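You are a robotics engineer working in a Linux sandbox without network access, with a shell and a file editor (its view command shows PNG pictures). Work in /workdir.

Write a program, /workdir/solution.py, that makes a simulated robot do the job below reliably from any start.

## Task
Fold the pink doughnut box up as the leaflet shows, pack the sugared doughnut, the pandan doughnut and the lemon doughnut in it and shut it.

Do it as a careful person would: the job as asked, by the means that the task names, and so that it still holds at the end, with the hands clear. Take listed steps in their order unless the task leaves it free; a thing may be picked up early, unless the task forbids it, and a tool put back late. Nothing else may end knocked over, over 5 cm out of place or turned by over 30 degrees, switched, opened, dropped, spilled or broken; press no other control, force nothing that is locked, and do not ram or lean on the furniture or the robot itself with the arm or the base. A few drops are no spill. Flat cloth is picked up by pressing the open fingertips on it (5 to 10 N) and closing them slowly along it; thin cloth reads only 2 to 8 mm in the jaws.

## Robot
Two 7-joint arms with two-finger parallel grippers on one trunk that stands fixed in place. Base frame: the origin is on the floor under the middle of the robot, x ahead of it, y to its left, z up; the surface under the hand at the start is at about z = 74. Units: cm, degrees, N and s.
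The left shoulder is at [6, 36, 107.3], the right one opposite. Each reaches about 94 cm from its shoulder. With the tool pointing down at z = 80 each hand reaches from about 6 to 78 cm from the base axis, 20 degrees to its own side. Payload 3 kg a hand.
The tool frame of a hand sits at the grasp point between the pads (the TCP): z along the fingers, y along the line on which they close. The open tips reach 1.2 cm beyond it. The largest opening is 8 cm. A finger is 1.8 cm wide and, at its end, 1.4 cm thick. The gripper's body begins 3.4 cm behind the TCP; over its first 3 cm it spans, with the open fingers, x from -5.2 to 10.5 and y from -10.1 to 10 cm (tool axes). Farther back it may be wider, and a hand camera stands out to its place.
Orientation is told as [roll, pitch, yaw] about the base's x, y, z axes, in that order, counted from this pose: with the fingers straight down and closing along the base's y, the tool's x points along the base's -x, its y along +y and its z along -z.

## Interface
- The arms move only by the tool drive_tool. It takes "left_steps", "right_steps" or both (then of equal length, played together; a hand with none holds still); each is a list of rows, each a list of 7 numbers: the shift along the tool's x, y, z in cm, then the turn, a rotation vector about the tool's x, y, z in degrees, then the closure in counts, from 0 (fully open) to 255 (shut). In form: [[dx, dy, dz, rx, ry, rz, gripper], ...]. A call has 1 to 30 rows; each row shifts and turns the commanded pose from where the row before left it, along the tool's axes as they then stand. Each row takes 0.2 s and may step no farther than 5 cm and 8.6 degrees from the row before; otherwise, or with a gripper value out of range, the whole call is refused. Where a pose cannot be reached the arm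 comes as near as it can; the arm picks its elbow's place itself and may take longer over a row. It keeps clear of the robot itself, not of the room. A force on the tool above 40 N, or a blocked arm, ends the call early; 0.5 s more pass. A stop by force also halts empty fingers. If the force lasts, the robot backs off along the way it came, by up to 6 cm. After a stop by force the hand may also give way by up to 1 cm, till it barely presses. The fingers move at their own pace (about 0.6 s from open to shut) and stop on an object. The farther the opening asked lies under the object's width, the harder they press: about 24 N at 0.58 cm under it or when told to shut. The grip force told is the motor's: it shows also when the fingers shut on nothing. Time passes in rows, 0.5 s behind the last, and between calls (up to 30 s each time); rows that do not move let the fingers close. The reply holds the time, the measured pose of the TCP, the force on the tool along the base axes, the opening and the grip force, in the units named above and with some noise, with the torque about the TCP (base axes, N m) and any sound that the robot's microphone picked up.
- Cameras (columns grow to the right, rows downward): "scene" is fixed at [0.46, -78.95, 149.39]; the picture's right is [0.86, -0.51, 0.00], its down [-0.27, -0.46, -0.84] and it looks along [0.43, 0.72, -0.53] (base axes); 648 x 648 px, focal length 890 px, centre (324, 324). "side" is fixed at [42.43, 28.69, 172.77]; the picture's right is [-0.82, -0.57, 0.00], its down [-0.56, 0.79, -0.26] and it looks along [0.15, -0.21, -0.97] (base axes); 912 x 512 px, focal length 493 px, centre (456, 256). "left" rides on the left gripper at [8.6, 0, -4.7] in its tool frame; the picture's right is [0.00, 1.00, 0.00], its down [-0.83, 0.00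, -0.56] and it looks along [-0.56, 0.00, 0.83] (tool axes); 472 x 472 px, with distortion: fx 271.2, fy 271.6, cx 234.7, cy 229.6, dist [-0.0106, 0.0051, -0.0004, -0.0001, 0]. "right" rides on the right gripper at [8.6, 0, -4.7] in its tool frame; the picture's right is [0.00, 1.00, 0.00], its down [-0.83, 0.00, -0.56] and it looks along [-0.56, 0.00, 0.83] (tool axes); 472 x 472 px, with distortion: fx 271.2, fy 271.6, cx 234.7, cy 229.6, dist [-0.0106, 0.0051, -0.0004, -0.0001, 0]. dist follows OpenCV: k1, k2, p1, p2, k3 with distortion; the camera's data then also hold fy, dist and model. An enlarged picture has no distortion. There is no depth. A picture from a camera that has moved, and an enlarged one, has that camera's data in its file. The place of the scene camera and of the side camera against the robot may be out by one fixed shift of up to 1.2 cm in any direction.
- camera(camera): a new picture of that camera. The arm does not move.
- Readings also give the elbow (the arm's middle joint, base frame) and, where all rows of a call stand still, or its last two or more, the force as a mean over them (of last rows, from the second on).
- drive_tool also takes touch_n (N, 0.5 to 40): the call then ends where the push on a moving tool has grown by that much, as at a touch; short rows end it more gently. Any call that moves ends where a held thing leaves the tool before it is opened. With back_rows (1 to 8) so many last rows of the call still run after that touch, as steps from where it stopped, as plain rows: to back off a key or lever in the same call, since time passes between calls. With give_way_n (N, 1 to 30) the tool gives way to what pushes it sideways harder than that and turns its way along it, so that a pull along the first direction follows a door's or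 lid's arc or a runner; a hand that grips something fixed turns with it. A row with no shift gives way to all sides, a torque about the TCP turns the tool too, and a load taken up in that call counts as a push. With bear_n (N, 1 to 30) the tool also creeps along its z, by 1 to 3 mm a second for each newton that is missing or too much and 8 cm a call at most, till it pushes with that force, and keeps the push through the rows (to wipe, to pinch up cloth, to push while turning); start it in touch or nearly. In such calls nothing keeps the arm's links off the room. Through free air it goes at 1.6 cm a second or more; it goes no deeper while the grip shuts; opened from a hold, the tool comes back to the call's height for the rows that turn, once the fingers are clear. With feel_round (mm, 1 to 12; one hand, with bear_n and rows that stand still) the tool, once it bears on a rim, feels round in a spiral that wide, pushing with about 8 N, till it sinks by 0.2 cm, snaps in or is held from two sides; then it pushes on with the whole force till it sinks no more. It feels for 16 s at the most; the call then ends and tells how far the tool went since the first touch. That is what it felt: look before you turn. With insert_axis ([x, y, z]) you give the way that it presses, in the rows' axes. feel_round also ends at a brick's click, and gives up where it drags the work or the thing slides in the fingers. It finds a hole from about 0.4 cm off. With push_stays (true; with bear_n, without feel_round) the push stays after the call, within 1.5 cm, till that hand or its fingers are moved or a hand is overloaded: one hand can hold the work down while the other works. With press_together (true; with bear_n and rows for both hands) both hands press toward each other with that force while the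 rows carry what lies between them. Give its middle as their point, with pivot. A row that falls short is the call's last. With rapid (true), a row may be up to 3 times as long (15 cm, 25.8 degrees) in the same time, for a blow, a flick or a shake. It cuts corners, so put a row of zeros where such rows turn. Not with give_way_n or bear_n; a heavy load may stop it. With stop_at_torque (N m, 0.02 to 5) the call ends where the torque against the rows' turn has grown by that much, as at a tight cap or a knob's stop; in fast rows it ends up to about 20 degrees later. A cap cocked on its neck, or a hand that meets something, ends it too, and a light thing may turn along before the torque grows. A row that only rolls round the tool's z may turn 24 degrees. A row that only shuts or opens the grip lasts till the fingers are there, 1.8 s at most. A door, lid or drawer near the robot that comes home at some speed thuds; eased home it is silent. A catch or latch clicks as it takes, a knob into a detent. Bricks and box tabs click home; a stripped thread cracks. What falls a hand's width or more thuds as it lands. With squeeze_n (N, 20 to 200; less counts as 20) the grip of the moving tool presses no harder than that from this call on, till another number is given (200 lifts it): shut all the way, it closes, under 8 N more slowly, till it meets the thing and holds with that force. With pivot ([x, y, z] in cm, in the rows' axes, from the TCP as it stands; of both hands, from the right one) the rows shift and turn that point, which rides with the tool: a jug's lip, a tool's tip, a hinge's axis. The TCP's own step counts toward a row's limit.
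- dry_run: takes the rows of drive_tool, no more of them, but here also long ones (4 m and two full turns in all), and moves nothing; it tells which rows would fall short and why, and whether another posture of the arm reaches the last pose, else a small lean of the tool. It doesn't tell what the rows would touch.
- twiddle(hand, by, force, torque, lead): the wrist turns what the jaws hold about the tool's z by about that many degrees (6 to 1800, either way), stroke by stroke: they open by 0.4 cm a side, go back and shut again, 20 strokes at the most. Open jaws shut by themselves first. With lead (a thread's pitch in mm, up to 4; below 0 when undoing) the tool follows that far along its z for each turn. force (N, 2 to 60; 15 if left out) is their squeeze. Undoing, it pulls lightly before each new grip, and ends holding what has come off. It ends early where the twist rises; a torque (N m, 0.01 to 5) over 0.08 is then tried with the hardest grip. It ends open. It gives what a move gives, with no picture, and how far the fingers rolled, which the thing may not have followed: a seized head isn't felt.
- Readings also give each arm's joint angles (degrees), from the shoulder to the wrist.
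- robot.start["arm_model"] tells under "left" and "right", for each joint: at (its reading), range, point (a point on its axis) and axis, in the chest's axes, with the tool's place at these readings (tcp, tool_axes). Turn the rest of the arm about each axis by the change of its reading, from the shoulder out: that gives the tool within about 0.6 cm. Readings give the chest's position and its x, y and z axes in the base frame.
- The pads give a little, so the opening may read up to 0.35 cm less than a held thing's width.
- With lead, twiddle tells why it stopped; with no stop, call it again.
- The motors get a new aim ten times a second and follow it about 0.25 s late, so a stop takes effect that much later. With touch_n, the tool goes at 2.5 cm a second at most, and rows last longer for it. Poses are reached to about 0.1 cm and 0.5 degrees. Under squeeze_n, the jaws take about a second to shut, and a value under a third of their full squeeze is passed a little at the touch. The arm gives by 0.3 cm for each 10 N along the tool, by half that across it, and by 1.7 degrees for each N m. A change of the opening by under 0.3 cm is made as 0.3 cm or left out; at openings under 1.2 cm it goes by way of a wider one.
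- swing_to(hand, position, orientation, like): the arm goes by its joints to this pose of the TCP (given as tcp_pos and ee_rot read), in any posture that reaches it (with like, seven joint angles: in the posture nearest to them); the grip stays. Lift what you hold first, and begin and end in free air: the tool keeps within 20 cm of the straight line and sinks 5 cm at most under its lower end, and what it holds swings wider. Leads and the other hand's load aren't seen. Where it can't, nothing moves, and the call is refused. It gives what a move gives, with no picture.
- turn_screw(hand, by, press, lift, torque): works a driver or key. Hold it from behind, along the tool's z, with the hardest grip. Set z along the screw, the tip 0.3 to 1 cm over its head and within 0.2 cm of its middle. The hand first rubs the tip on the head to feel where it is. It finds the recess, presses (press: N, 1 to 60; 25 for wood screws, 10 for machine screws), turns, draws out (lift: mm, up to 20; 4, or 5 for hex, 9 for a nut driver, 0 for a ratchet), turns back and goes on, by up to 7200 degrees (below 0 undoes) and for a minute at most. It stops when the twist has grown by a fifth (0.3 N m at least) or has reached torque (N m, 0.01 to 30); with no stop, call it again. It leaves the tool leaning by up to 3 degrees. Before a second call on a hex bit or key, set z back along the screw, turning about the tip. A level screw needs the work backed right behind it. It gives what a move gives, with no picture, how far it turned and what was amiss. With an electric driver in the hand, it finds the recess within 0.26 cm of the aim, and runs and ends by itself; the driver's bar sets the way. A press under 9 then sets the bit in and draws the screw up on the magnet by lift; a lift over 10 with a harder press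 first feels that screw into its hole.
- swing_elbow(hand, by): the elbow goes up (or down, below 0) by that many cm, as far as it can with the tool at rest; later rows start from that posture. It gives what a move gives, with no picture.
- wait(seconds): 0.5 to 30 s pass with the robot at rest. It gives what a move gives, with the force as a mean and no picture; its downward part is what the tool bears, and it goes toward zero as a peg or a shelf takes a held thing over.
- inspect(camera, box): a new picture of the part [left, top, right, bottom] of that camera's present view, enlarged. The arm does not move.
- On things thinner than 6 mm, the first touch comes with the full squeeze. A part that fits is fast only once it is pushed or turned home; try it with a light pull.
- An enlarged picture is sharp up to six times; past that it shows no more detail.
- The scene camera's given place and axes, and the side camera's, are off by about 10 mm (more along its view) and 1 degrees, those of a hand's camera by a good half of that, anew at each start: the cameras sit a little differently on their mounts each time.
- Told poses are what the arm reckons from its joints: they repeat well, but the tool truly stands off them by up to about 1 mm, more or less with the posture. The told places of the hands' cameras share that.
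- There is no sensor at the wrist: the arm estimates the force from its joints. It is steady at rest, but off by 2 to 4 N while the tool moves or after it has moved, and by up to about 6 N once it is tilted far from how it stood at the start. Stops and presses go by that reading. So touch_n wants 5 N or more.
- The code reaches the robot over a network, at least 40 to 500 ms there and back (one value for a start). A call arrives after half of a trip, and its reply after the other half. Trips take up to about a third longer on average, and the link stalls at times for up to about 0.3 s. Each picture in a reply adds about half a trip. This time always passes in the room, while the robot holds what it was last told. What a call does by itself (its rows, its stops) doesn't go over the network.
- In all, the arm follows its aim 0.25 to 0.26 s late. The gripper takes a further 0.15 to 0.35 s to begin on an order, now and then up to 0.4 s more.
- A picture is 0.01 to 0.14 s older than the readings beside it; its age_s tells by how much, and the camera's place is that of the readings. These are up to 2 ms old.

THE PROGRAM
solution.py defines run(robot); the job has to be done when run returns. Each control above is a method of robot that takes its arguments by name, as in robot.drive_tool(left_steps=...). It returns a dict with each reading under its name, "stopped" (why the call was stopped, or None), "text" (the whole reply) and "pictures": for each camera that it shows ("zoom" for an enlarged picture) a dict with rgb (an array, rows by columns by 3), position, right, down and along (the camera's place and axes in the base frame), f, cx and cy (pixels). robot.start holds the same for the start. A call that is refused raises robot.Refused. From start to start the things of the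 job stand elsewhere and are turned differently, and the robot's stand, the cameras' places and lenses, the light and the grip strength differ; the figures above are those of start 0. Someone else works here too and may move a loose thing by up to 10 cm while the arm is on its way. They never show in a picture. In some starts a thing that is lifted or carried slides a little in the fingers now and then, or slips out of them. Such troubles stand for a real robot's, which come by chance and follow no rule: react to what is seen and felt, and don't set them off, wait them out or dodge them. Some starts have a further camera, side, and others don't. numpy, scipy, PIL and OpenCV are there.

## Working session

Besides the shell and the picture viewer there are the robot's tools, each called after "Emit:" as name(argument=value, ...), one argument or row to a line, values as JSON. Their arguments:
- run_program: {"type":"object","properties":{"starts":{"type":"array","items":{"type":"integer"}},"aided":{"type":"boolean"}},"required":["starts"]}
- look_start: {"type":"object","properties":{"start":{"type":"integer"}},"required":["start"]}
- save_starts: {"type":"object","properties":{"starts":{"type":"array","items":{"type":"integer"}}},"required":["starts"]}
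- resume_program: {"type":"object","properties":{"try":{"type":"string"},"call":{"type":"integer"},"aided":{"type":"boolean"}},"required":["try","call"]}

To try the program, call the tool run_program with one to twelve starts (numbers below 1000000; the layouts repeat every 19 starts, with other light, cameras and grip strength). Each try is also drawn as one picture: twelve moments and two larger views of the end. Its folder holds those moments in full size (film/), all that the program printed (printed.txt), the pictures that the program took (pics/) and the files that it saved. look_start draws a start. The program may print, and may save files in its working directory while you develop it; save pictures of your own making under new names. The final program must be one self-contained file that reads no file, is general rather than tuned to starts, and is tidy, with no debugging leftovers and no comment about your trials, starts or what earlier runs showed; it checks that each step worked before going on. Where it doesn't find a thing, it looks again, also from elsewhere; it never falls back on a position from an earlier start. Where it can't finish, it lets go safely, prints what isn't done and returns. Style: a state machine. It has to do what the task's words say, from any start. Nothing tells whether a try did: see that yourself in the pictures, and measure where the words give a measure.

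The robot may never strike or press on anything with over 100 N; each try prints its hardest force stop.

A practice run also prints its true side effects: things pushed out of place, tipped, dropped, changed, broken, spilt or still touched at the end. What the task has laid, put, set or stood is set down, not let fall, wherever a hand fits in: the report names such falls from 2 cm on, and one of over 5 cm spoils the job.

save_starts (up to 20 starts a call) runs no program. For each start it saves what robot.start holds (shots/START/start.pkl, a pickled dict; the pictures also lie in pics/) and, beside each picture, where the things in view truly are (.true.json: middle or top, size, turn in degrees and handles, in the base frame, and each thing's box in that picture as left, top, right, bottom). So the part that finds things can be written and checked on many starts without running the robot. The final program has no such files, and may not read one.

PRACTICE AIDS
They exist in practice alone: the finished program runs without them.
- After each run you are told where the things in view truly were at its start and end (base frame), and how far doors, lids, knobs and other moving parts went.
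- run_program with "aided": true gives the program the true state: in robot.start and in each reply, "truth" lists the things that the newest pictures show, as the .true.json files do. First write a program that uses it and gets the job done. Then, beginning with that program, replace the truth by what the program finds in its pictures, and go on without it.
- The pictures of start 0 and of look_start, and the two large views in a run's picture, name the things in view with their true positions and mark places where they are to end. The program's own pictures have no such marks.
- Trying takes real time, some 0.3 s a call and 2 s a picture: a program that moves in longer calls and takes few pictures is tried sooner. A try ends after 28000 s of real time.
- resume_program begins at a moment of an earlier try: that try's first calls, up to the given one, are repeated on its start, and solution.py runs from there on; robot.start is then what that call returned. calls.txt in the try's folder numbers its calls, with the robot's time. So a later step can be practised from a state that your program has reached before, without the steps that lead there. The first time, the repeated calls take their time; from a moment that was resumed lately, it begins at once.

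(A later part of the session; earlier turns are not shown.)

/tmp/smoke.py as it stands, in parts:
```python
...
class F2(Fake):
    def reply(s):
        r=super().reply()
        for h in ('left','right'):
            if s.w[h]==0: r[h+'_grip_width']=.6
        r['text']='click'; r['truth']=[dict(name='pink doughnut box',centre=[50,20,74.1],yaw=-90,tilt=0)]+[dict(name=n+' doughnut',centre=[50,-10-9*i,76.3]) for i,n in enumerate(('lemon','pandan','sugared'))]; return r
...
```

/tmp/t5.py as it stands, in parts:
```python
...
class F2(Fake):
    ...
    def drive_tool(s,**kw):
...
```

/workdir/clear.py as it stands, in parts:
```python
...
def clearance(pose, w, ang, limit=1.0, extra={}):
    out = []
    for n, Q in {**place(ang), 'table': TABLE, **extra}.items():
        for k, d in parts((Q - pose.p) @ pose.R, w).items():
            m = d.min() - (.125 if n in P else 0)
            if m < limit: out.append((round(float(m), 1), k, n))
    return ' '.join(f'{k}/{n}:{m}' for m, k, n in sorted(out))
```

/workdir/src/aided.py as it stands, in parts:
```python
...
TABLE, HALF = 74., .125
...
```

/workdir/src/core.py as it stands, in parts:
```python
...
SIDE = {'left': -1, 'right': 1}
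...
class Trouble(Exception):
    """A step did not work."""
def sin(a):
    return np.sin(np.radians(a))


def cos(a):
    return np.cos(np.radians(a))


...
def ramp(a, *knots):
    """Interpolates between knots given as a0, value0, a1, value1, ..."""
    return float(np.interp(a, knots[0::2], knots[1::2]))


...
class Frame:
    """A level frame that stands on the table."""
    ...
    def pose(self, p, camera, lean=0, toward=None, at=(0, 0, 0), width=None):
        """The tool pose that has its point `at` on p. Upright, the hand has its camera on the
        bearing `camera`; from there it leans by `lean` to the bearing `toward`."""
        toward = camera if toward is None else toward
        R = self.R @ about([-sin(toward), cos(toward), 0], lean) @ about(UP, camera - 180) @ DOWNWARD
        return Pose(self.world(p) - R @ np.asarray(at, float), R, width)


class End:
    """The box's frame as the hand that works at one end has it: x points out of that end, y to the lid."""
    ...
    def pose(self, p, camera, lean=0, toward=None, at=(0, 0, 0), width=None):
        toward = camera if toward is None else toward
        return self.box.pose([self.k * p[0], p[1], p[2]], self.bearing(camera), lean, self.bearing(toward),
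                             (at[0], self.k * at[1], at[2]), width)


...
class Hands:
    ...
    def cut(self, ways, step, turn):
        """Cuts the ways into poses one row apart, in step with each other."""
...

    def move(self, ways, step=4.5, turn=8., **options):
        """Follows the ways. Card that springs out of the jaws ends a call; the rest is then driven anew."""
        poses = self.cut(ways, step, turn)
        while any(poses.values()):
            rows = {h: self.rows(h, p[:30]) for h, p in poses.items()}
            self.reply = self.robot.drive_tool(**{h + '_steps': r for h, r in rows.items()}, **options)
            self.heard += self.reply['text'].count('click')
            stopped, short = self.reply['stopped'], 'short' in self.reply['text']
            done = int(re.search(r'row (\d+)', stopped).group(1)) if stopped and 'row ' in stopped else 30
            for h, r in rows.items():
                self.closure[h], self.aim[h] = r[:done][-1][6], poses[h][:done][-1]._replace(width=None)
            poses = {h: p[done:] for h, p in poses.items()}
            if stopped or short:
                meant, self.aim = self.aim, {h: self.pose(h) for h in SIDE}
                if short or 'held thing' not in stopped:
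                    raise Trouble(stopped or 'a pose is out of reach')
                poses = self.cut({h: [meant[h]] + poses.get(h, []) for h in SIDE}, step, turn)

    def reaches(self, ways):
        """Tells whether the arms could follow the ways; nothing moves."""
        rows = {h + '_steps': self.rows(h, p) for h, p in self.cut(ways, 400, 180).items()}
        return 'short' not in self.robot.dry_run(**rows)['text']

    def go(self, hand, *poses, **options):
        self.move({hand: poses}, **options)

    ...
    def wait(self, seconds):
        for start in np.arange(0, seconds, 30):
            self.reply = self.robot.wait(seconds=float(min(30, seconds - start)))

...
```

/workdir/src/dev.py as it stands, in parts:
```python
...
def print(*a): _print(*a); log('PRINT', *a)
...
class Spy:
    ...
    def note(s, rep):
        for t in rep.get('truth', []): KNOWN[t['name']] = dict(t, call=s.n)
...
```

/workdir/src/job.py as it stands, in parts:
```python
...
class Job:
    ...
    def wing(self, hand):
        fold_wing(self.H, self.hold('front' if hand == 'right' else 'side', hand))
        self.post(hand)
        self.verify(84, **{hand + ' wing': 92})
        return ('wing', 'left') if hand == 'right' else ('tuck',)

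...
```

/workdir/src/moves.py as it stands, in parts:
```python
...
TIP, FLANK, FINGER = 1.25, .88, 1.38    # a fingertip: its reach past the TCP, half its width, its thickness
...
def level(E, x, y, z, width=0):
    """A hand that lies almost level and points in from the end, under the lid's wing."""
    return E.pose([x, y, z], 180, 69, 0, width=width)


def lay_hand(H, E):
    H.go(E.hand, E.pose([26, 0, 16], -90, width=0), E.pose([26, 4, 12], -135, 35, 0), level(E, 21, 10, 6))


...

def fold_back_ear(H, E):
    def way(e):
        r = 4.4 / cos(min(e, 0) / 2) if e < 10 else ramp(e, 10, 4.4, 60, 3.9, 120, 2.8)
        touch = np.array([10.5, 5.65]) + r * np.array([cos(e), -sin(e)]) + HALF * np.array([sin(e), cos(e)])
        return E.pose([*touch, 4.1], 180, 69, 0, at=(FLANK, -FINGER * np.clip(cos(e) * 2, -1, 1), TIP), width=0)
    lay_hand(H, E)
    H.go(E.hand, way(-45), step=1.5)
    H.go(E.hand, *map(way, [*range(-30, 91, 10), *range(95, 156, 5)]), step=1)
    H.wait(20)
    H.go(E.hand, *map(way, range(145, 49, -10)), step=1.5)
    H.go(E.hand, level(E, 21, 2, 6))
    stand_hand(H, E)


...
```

View /tmp/m.png

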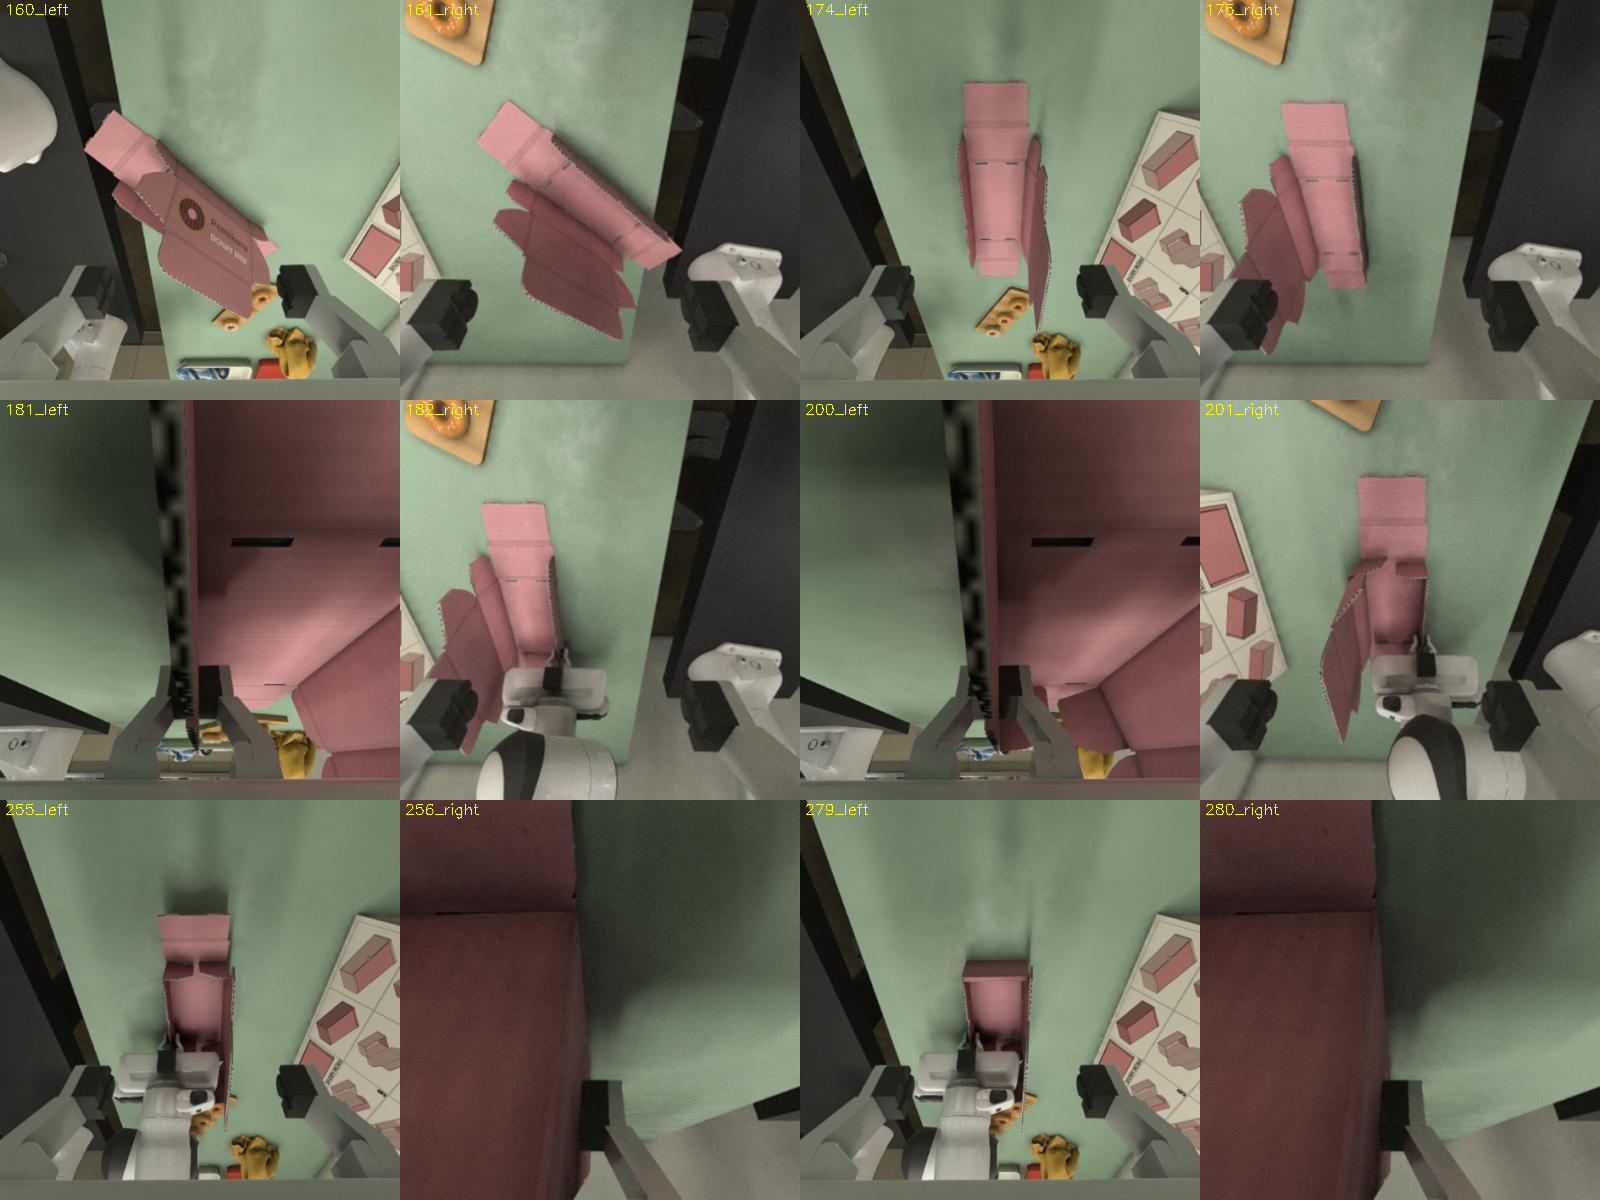

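View /tmp/m2.png

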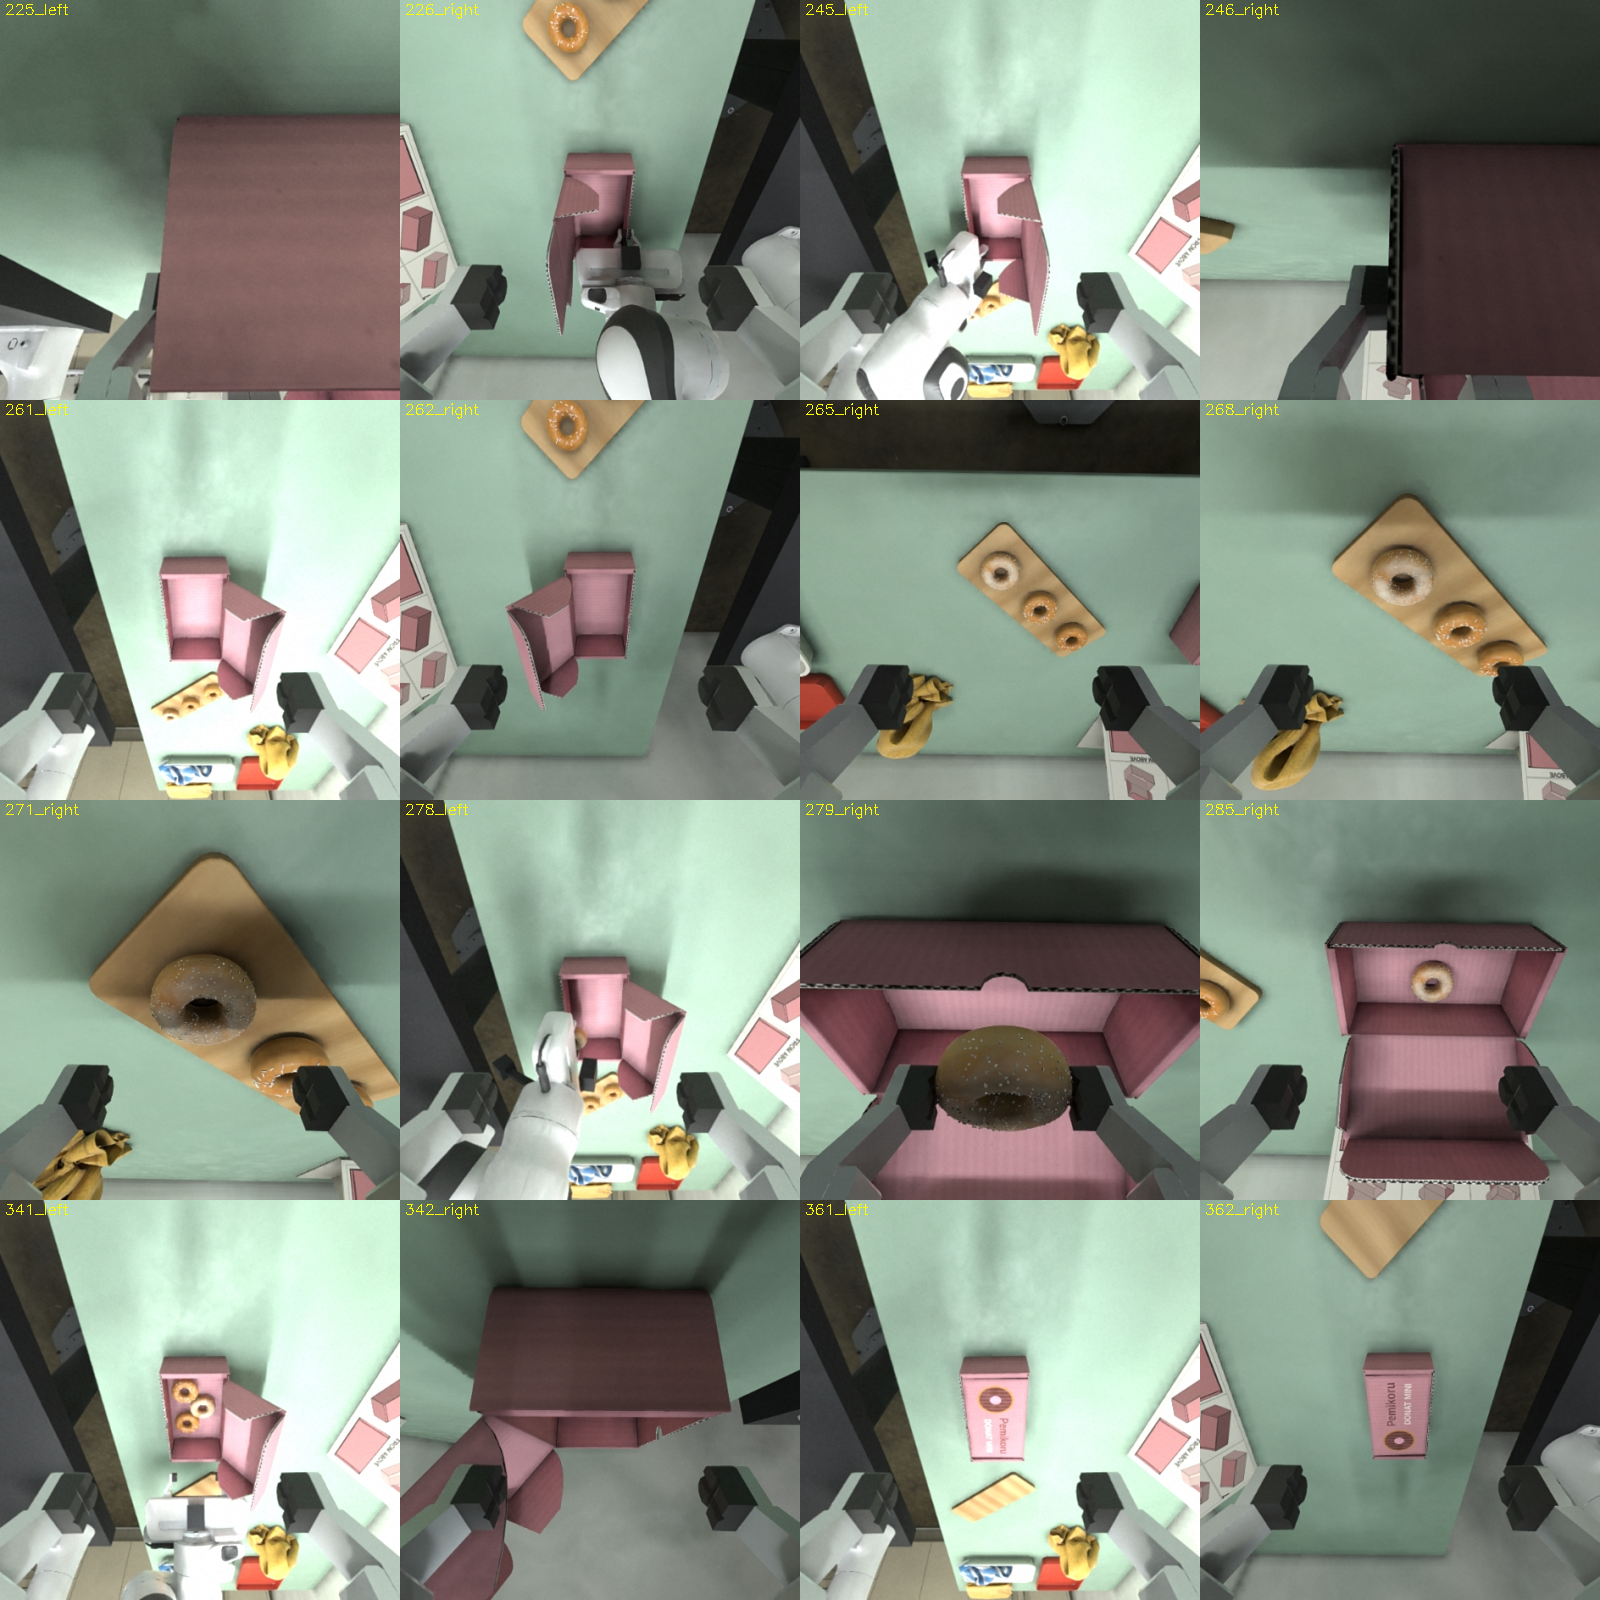

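```bash
cd /workdir && python3 - <<'EOF'
import re
def sub(f, a, b):
    s = open(f).read(); assert s.count(a) == 1, (f, a, s.count(a)); open(f, 'w').write(s.replace(a, b))
sub('src/core.py', '''        """Follows the ways. Card that springs out of the jaws ends a call; the rest is then driven anew."""
        poses = self.cut(ways, step, turn)
''', '''        """Follows the ways. If card springs out of the jaws or jolts the hand, which ends a call,
        the rest is driven anew."""
        poses, jolts = self.cut(ways, step, turn), 0
''')
sub('src/core.py', '''            self.reply = self.robot.drive_tool(**{h + '_steps': r for h, r in rows.items()}, **options)
            self.heard += self.reply['text'].count('click')
''', '''            self.note(self.robot.drive_tool(**{h + '_steps': r for h, r in rows.items()}))
''')
sub('src/core.py', '''                if short or 'held thing' not in stopped:
                    raise Trouble(stopped or 'a pose is out of reach')
''', '''                jolts += self.jolted(meant)
                if short or jolts > 3 or not ('held thing' in stopped or self.jolted(meant)):
                    raise Trouble(stopped or 'a pose is out of reach')
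''')
sub('src/core.py', '''    def reaches(self, ways):
        """Tells whether the arms could follow the ways; nothing moves."""
        rows = {h + '_steps': self.rows(h, p) for h, p in self.cut(ways, 400, 180).items()}
        return 'short' not in self.robot.dry_run(**rows)['text']
''', '''    def note(self, reply):
        self.reply = reply
        self.heard += reply['text'].count('click')

    def jolted(self, meant):
        """Tells a brief jolt, after which both hands are still about where they should be, from an obstacle."""
        force = re.search(r'limit at (\\d+) N', self.reply['stopped'] or '')
        return bool(force) and int(force.group(1)) < 44 and all(
            np.linalg.norm(self.pose(h).p - meant[h].p) < 1.6 for h in SIDE)
''')
sub('src/core.py', "def move(self, ways, step=4.5, turn=8., **options):", "def move(self, ways, step=4.5, turn=8.):")
sub('src/core.py', "self.reply = self.robot.wait(seconds=float(min(30, seconds - start)))", "self.note(self.robot.wait(seconds=float(min(30, seconds - start))))")

sub('src/moves.py', '''def fold_back_ear(H, E):
    def way(e):
        r = 4.4 / cos(min(e, 0) / 2) if e < 10 else ramp(e, 10, 4.4, 60, 3.9, 120, 2.8)
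        touch = np.array([10.5, 5.65]) + r * np.array([cos(e), -sin(e)]) + HALF * np.array([sin(e), cos(e)])
        return E.pose([*touch, 4.1], 180, 69, 0, at=(FLANK, -FINGER * np.clip(cos(e) * 2, -1, 1), TIP), width=0)
    lay_hand(H, E)
    H.go(E.hand, way(-45), step=1.5)
    H.go(E.hand, *map(way, [*range(-30, 91, 10), *range(95, 156, 5)]), step=1)
    H.wait(20)
    H.go(E.hand, *map(way, range(145, 49, -10)), step=1.5)
    H.go(E.hand, level(E, 21, 2, 6))
''', '''def fold_back_ear(H, E):
    """The rear finger draws the ear forward. The open jaws keep the hand's camera in front of the lid's wing."""
    def way(e):
        r, w = 4.4 / cos(e) if e < 10 else ramp(e, 10, 4.4, 60, 3.9, 120, 2.8), ramp(e, 40, 6, 110, 1.6)
        touch = np.array([10.5, 5.65]) + r * np.array([cos(e), -sin(e)]) + HALF * np.array([sin(e), cos(e)])
        return E.pose([*touch, 4.1], 180, 69, 0, at=(FLANK, w / 2 + ramp(e, 70, 0, 110, FINGER), TIP), width=w)
    lay_hand(H, E, 6.5, 6)
    H.go(E.hand, way(-40), step=1.5)
    H.go(E.hand, *map(way, [*range(-30, 91, 10), *range(95, 156, 5)]), step=1)
    H.wait(20)
    H.go(E.hand, *map(way, range(145, 59, -10)), step=1.5)
    H.go(E.hand, level(E, 17, 0, 4.5, 4), level(E, 21, 0, 6))
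''')
sub('src/moves.py', '''def lay_hand(H, E):
    H.go(E.hand, E.pose([26, 0, 16], -90, width=0), E.pose([26, 4, 12], -135, 35, 0), level(E, 21, 10, 6))
''', '''def lay_hand(H, E, y, width):
    H.go(E.hand, E.pose([26, 0, 16], -90, width=width), E.pose([26, 4, 12], -135, 35, 0), level(E, 21, y, 6, width))
''')
sub('src/moves.py', '''    lay_hand(H, E)
    H.go(E.hand, level(E, 17''', '''    lay_hand(H, E, 10, 0)
    H.go(E.hand, level(E, 17''')
EOF
sed -n 1,200p clear.py
```

```text
"""Offline clearance of a hand against the box's panels (box frame = base frame)."""
import numpy as np, cv2
def rot(axis, a):
    axis = np.array(axis, float); axis /= np.linalg.norm(axis)
    return cv2.Rodrigues(axis * np.radians(a))[0]
def mirror(P): return [(-x, y) for x, y in P]
EAR = [(10.5,11.95),(13.3,11.75),(15.75,10.35),(15.75,6.4),(15.35,6.0),(10.5,6.0)]
WING = [(9.7,22.45),(15.3,20.45),(15.3,17.05),(14.3,15.6),(13.3,14.4),(12.3,13.4),(10.7,12.55),(9.7,12.4)]
R = lambda x0, x1, y0, y1: [(x0,y0),(x1,y0),(x1,y1),(x0,y1)]
P = {'base': (None, None, None, R(-10.82,10.82,-5.65,5.65)),
     'front': ('base', (0,-5.65), (-1,0), R(-10.5,10.5,-12.15,-5.65)),
     'back': ('base', (0,5.65), (1,0), R(-10.5,10.5,5.65,12.16)),
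     'lid': ('back', (0,12.16), (1,0), R(-9.8,9.8,12.16,23.11)),
     'tuck': ('lid', (0,23.11), (1,0), [(-9.27,23.11),(9.27,23.11),(9.27,26.6),(8.57,28.3),(6.87,29),(-6.87,29),(-8.57,28.3),(-9.27,26.6)])}
for s, k in (('R', 1), ('L', -1)):
    m = (lambda Q: Q) if k > 0 else mirror
    P[s+'frontE'] = ('front', (k*10.5,0), (0,-k), m([(x,-y) for x, y in EAR]))
    P[s+'backE'] = ('back', (k*10.5,0), (0,-k), m(EAR))
    P[s+'outer'] = ('base', (k*10.82,0), (0,-k), m(R(10.82,17.34,-5.8,5.8)))
    P[s+'top'] = (s+'outer', (k*17.34,0), (0,-k), m(R(17.34,18,-5.4,5.4)))
    P[s+'inner'] = (s+'top', (k*18,0), (0,-k), m(R(18,24.4,-5.3,5.3)))
    P[s+'wing'] = ('lid', (k*9.7,0), (0,-k), m(WING))
def samples(poly, d=.3):
    poly = np.array(poly, np.float32); out = []
    for a, b in zip(poly, np.roll(poly, -1, 0)):
        n = int(np.linalg.norm(b - a) / d) + 1; out += [a + (b - a) * i / n for i in range(n)]
    lo, hi = poly.min(0), poly.max(0)
    out += [(x, y) for x in np.arange(lo[0], hi[0], 2*d) for y in np.arange(lo[1], hi[1], 2*d) if cv2.pointPolygonTest(poly, (float(x), float(y)), False) > 0]
    return np.c_[np.array(out), np.full(len(out), .125)]
PTS = {n: samples(v[3]) for n, v in P.items()}
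FOLDED = dict(front=90, back=90, **{s+n: 90 for s in 'RL' for n in ('frontE','backE','outer','top','inner')})
def place(ang):
    T = {}
    for n, (par, pt, ax, _) in P.items():
        if par is None: T[n] = (np.eye(3), np.zeros(3)); continue
        Q = rot([*ax, 0], ang.get(n, 0)); c = np.array([*pt, .125]); R0, t0 = T[par]
        T[n] = (R0 @ Q, R0 @ (c - Q @ c) + t0)
    return {n: PTS[n] @ T[n][0].T + T[n][1] for n in P}
def sbox(p, lo, hi):
    q = np.maximum(np.array(lo) - p, p - np.array(hi))
def parts(p, w):
    a = p.copy(); a[:, 1] = abs(a[:, 1]) - w / 2
    s = a.copy(); s[:, 1] -= np.interp(-s[:, 2], [.5, 2.2], [0, 1.22])
    b = p.copy(); b[:, 0] = abs(b[:, 0]) - np.interp(-b[:, 2], [3.4, 6], [2, 3.1])
    A, B = np.array([3, 0, -9.]), np.array([9.3, 0, -6.4]); t = np.clip((p - A) @ (B - A) / ((B - A) @ (B - A)), 0, 1)
    cyl = np.c_[np.hypot(p[:, 0], p[:, 1]), 0 * p[:, 0], p[:, 2]]
    return {'tip': sbox(a, [-.88, 0, -.5], [.88, 1.38, 1.25]), 'finger': sbox(s, [-.88, 0, -3.4], [.88, 1.38, -.5]),
            'body': sbox(b, [-9, -10.2, -12.6], [0, 10.2, -3.4]), 'black': sbox(p, [-5.2, -1.6, -8.9], [-2.7, 1.6, -4.6]),
            'cam': np.linalg.norm(p - B, axis=1) - 2, 'stalk': np.linalg.norm(p - A - t[:, None] * (B - A), axis=1) - .6,
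            'wrist': sbox(cyl, [-9, -9, -30], [5.5, 9, -12.6])}
TABLE = np.array([(x, y, 0) for x in np.arange(-45, 45, .7) for y in np.arange(-35, 35, .7)])
def clearance(pose, w, ang, limit=1.0, extra={}):
    out = []
    for n, Q in {**place(ang), 'table': TABLE, **extra}.items():
        for k, d in parts((Q - pose.p) @ pose.R, w).items():
            m = d.min() - (.125 if n in P else 0)
            if m < limit: out.append((round(float(m), 1), k, n))
    return ' '.join(f'{k}/{n}:{m}' for m, k, n in sorted(out))
```

```bash
cd /workdir && cat > /tmp/c1.py <<'EOF'
import sys; sys.path.insert(0, '/workdir')
exec(open('/workdir/src/core.py').read()); TABLE0=0; HALF=.125
exec(open('/workdir/src/moves.py').read())
import clear
E = End(Frame([0,0,0],0), 'right')
def way(e):
    r, w = 4.4 / cos(e) if e < 10 else ramp(e, 10, 4.4, 60, 3.9, 120, 2.8), ramp(e, 40, 6, 110, 1.6)
    touch = np.array([10.5, 5.65]) + r * np.array([cos(e), -sin(e)]) + HALF * np.array([sin(e), cos(e)])
    return E.pose([*touch, 4.1], 180, 69, 0, at=(FLANK, w / 2 + ramp(e, 70, 0, 110, FINGER), TIP), width=w)
for back, lid in ((90, 0), (88, 11), (79, 11), (79, 0)):
    print(back, lid)
    for e in (-40, -20, 0, 20, 40, 60, 80, 100, 120, 140, 155):
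        p = way(e); print('  ', e, p.p.round(1), clear.clearance(p, p.width, dict(front=90, back=back, lid=lid, RfrontE=90, RbackE=max(e, 0)), .9))
for p in (level(E, 21, 6.5, 6, 6), level(E, 17, 0, 4.5, 4)):
    print(clear.clearance(p, p.width, dict(front=90, back=88, lid=5, RfrontE=85, RbackE=0 if p.p[1] > 3 else 85), 1.5))
for y in (11.5, 8.3):
    p = level(E, 10, y, 4.5, 3); print(y, clear.clearance(p, p.width, dict(front=90, back=90, lid=0, RfrontE=85, RbackE=85), 1.5))
EOF
python3 /tmp/c1.py
```

```text
90 0
   -40 [16.3  6.4  3.7] black/Rinner:0.3 black/table:0.6
   -20 [16.3  4.4  3.7] black/Rinner:0.3 black/table:0.6
   0 [16.4  2.8  3.7] tip/RbackE:-0.0 black/Rinner:0.3 black/table:0.6 finger/RbackE:0.7
   20 [16.1  1.3  3.7] tip/RbackE:0.0 black/Rinner:0.3 black/table:0.5 finger/RbackE:0.8
   40 [15.2  0.1  3.7] tip/RbackE:0.0 black/Rinner:0.3 black/table:0.5
   60 [14.  -0.   3.7] tip/RbackE:0.1 black/Rinner:0.3 black/table:0.5
   80 [12.7  0.1  3.7] tip/RbackE:-0.0 black/Rinner:0.4 black/table:0.5 tip/RfrontE:0.6 black/Rtop:0.8
   100 [11.6  0.4  3.7] tip/RfrontE:-0.3 tip/RbackE:-0.0 black/Rinner:0.3 black/Rtop:0.3 black/Router:0.4 black/table:0.6
   120 [10.7  1.   3.7] tip/RfrontE:-0.7 tip/RbackE:0.1 finger/RfrontE:0.2 black/Router:0.3 black/Rtop:0.4 black/table:0.6 black/Rinner:0.7
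   140 [9.9 1.6 3.7] finger/RfrontE:-0.5 tip/RfrontE:-0.2 tip/RbackE:0.1 black/Router:0.3 black/table:0.5 black/Rtop:0.7 body/Rwing:0.8
   155 [9.5 2.2 3.7] finger/RfrontE:-0.3 tip/RbackE:0.1 black/Router:0.3 tip/RfrontE:0.3 body/Rwing:0.4 finger/RbackE:0.5 finger/back:0.5 black/table:0.6 black/Rtop:0.8
88 11
   -40 [16.3  6.4  3.7] black/Rinner:0.3 black/table:0.6
   -20 [16.3  4.4  3.7] black/Rinner:0.3 black/table:0.6
   0 [16.4  2.8  3.7] tip/RbackE:-0.1 black/Rinner:0.3 black/table:0.6 finger/RbackE:0.7
   20 [16.1  1.3  3.7] tip/RbackE:0.0 black/Rinner:0.3 black/table:0.5 finger/RbackE:0.7
   40 [15.2  0.1  3.7] tip/RbackE:-0.1 black/Rinner:0.3 black/table:0.5
   60 [14.  -0.   3.7] tip/RbackE:0.1 black/Rinner:0.3 black/table:0.5
   80 [12.7  0.1  3.7] tip/RbackE:0.0 black/Rinner:0.4 black/table:0.5 tip/RfrontE:0.6 black/Rtop:0.8
   100 [11.6  0.4  3.7] tip/RfrontE:-0.3 tip/RbackE:-0.0 black/Rinner:0.3 black/Rtop:0.3 black/Router:0.4 black/table:0.6
   120 [10.7  1.   3.7] tip/RfrontE:-0.7 tip/RbackE:0.1 finger/RfrontE:0.2 black/Router:0.3 black/Rtop:0.4 black/table:0.6 black/Rinner:0.7
   140 [9.9 1.6 3.7] finger/RfrontE:-0.5 tip/RfrontE:-0.2 tip/RbackE:0.1 black/Router:0.3 black/table:0.5 black/Rtop:0.7 body/Rwing:0.7 cam/Rwing:0.9
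   155 [9.5 2.2 3.7] finger/RfrontE:-0.3 tip/RbackE:0.2 black/Router:0.3 cam/Rwing:0.3 tip/RfrontE:0.3 body/Rwing:0.4 black/table:0.6 finger/RbackE:0.7 finger/back:0.7 black/Rtop:0.8
79 11
   -40 [16.3  6.4  3.7] black/Rinner:0.3 black/table:0.6
   -20 [16.3  4.4  3.7] black/Rinner:0.3 black/table:0.6 tip/RbackE:0.7
   0 [16.4  2.8  3.7] tip/RbackE:-0.7 black/Rinner:0.3 black/table:0.6 finger/RbackE:0.7
   20 [16.1  1.3  3.7] tip/RbackE:-0.4 black/Rinner:0.3 black/table:0.5 finger/RbackE:0.7
   40 [15.2  0.1  3.7] tip/RbackE:-0.3 black/Rinner:0.3 black/table:0.5 finger/RbackE:0.7
   60 [14.  -0.   3.7] tip/RbackE:-0.1 black/Rinner:0.3 black/table:0.5
   80 [12.7  0.1  3.7] tip/RbackE:-0.0 black/Rinner:0.4 black/table:0.5 tip/RfrontE:0.6 black/Rtop:0.8
   100 [11.6  0.4  3.7] tip/RfrontE:-0.3 tip/RbackE:0.1 black/Rinner:0.3 black/Rtop:0.3 black/Router:0.4 black/table:0.6
   120 [10.7  1.   3.7] tip/RfrontE:-0.7 finger/RfrontE:0.2 black/Router:0.3 black/Rtop:0.4 tip/RbackE:0.4 black/table:0.6 black/Rinner:0.7
   140 [9.9 1.6 3.7] finger/RfrontE:-0.5 tip/RfrontE:-0.2 black/Router:0.3 black/table:0.5 tip/RbackE:0.6 black/Rtop:0.7 body/Rwing:0.7
   155 [9.5 2.2 3.7] finger/RfrontE:-0.3 black/Router:0.3 tip/RfrontE:0.3 body/Rwing:0.4 black/table:0.6 tip/RbackE:0.7 black/Rtop:0.8
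79 0
   -40 [16.3  6.4  3.7] black/Rinner:0.3 black/table:0.6
   -20 [16.3  4.4  3.7] black/Rinner:0.3 black/table:0.6 tip/RbackE:0.7
   0 [16.4  2.8  3.7] tip/RbackE:-0.7 black/Rinner:0.3 black/table:0.6 finger/RbackE:0.7
   20 [16.1  1.3  3.7] tip/RbackE:-0.4 black/Rinner:0.3 black/table:0.5 finger/RbackE:0.7
   40 [15.2  0.1  3.7] tip/RbackE:-0.3 black/Rinner:0.3 black/table:0.5 finger/RbackE:0.7
   60 [14.  -0.   3.7] tip/RbackE:-0.1 black/Rinner:0.3 black/table:0.5
   80 [12.7  0.1  3.7] tip/RbackE:-0.0 black/Rinner:0.4 black/table:0.5 tip/RfrontE:0.6 black/Rtop:0.8
   100 [11.6  0.4  3.7] tip/RfrontE:-0.3 tip/RbackE:0.1 black/Rinner:0.3 black/Rtop:0.3 black/Router:0.4 black/table:0.6
   120 [10.7  1.   3.7] tip/RfrontE:-0.7 finger/RfrontE:0.2 black/Router:0.3 black/Rtop:0.4 tip/RbackE:0.4 black/table:0.6 black/Rinner:0.7
   140 [9.9 1.6 3.7] finger/RfrontE:-0.5 tip/RfrontE:-0.2 black/Router:0.3 black/table:0.5 tip/RbackE:0.6 black/Rtop:0.7 body/Rwing:0.7
   155 [9.5 2.2 3.7] finger/RfrontE:-0.3 black/Router:0.3 body/Rwing:0.3 tip/RfrontE:0.3 black/table:0.6 tip/RbackE:0.7 black/Rtop:0.8

black/Rinner:1.1 black/table:1.3
11.5 body/Rwing:0.2 black/table:1.3
8.3 finger/RbackE:-0.4 tip/back:-0.4 finger/back:-0.3 tip/RbackE:-0.3 body/Rwing:0.2 cam/Rwing:0.5 finger/Rwing:1.1 finger/lid:1.1 tip/lid:1.1 black/table:1.3 tip/Rwing:1.3 black/Router:1.4
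```

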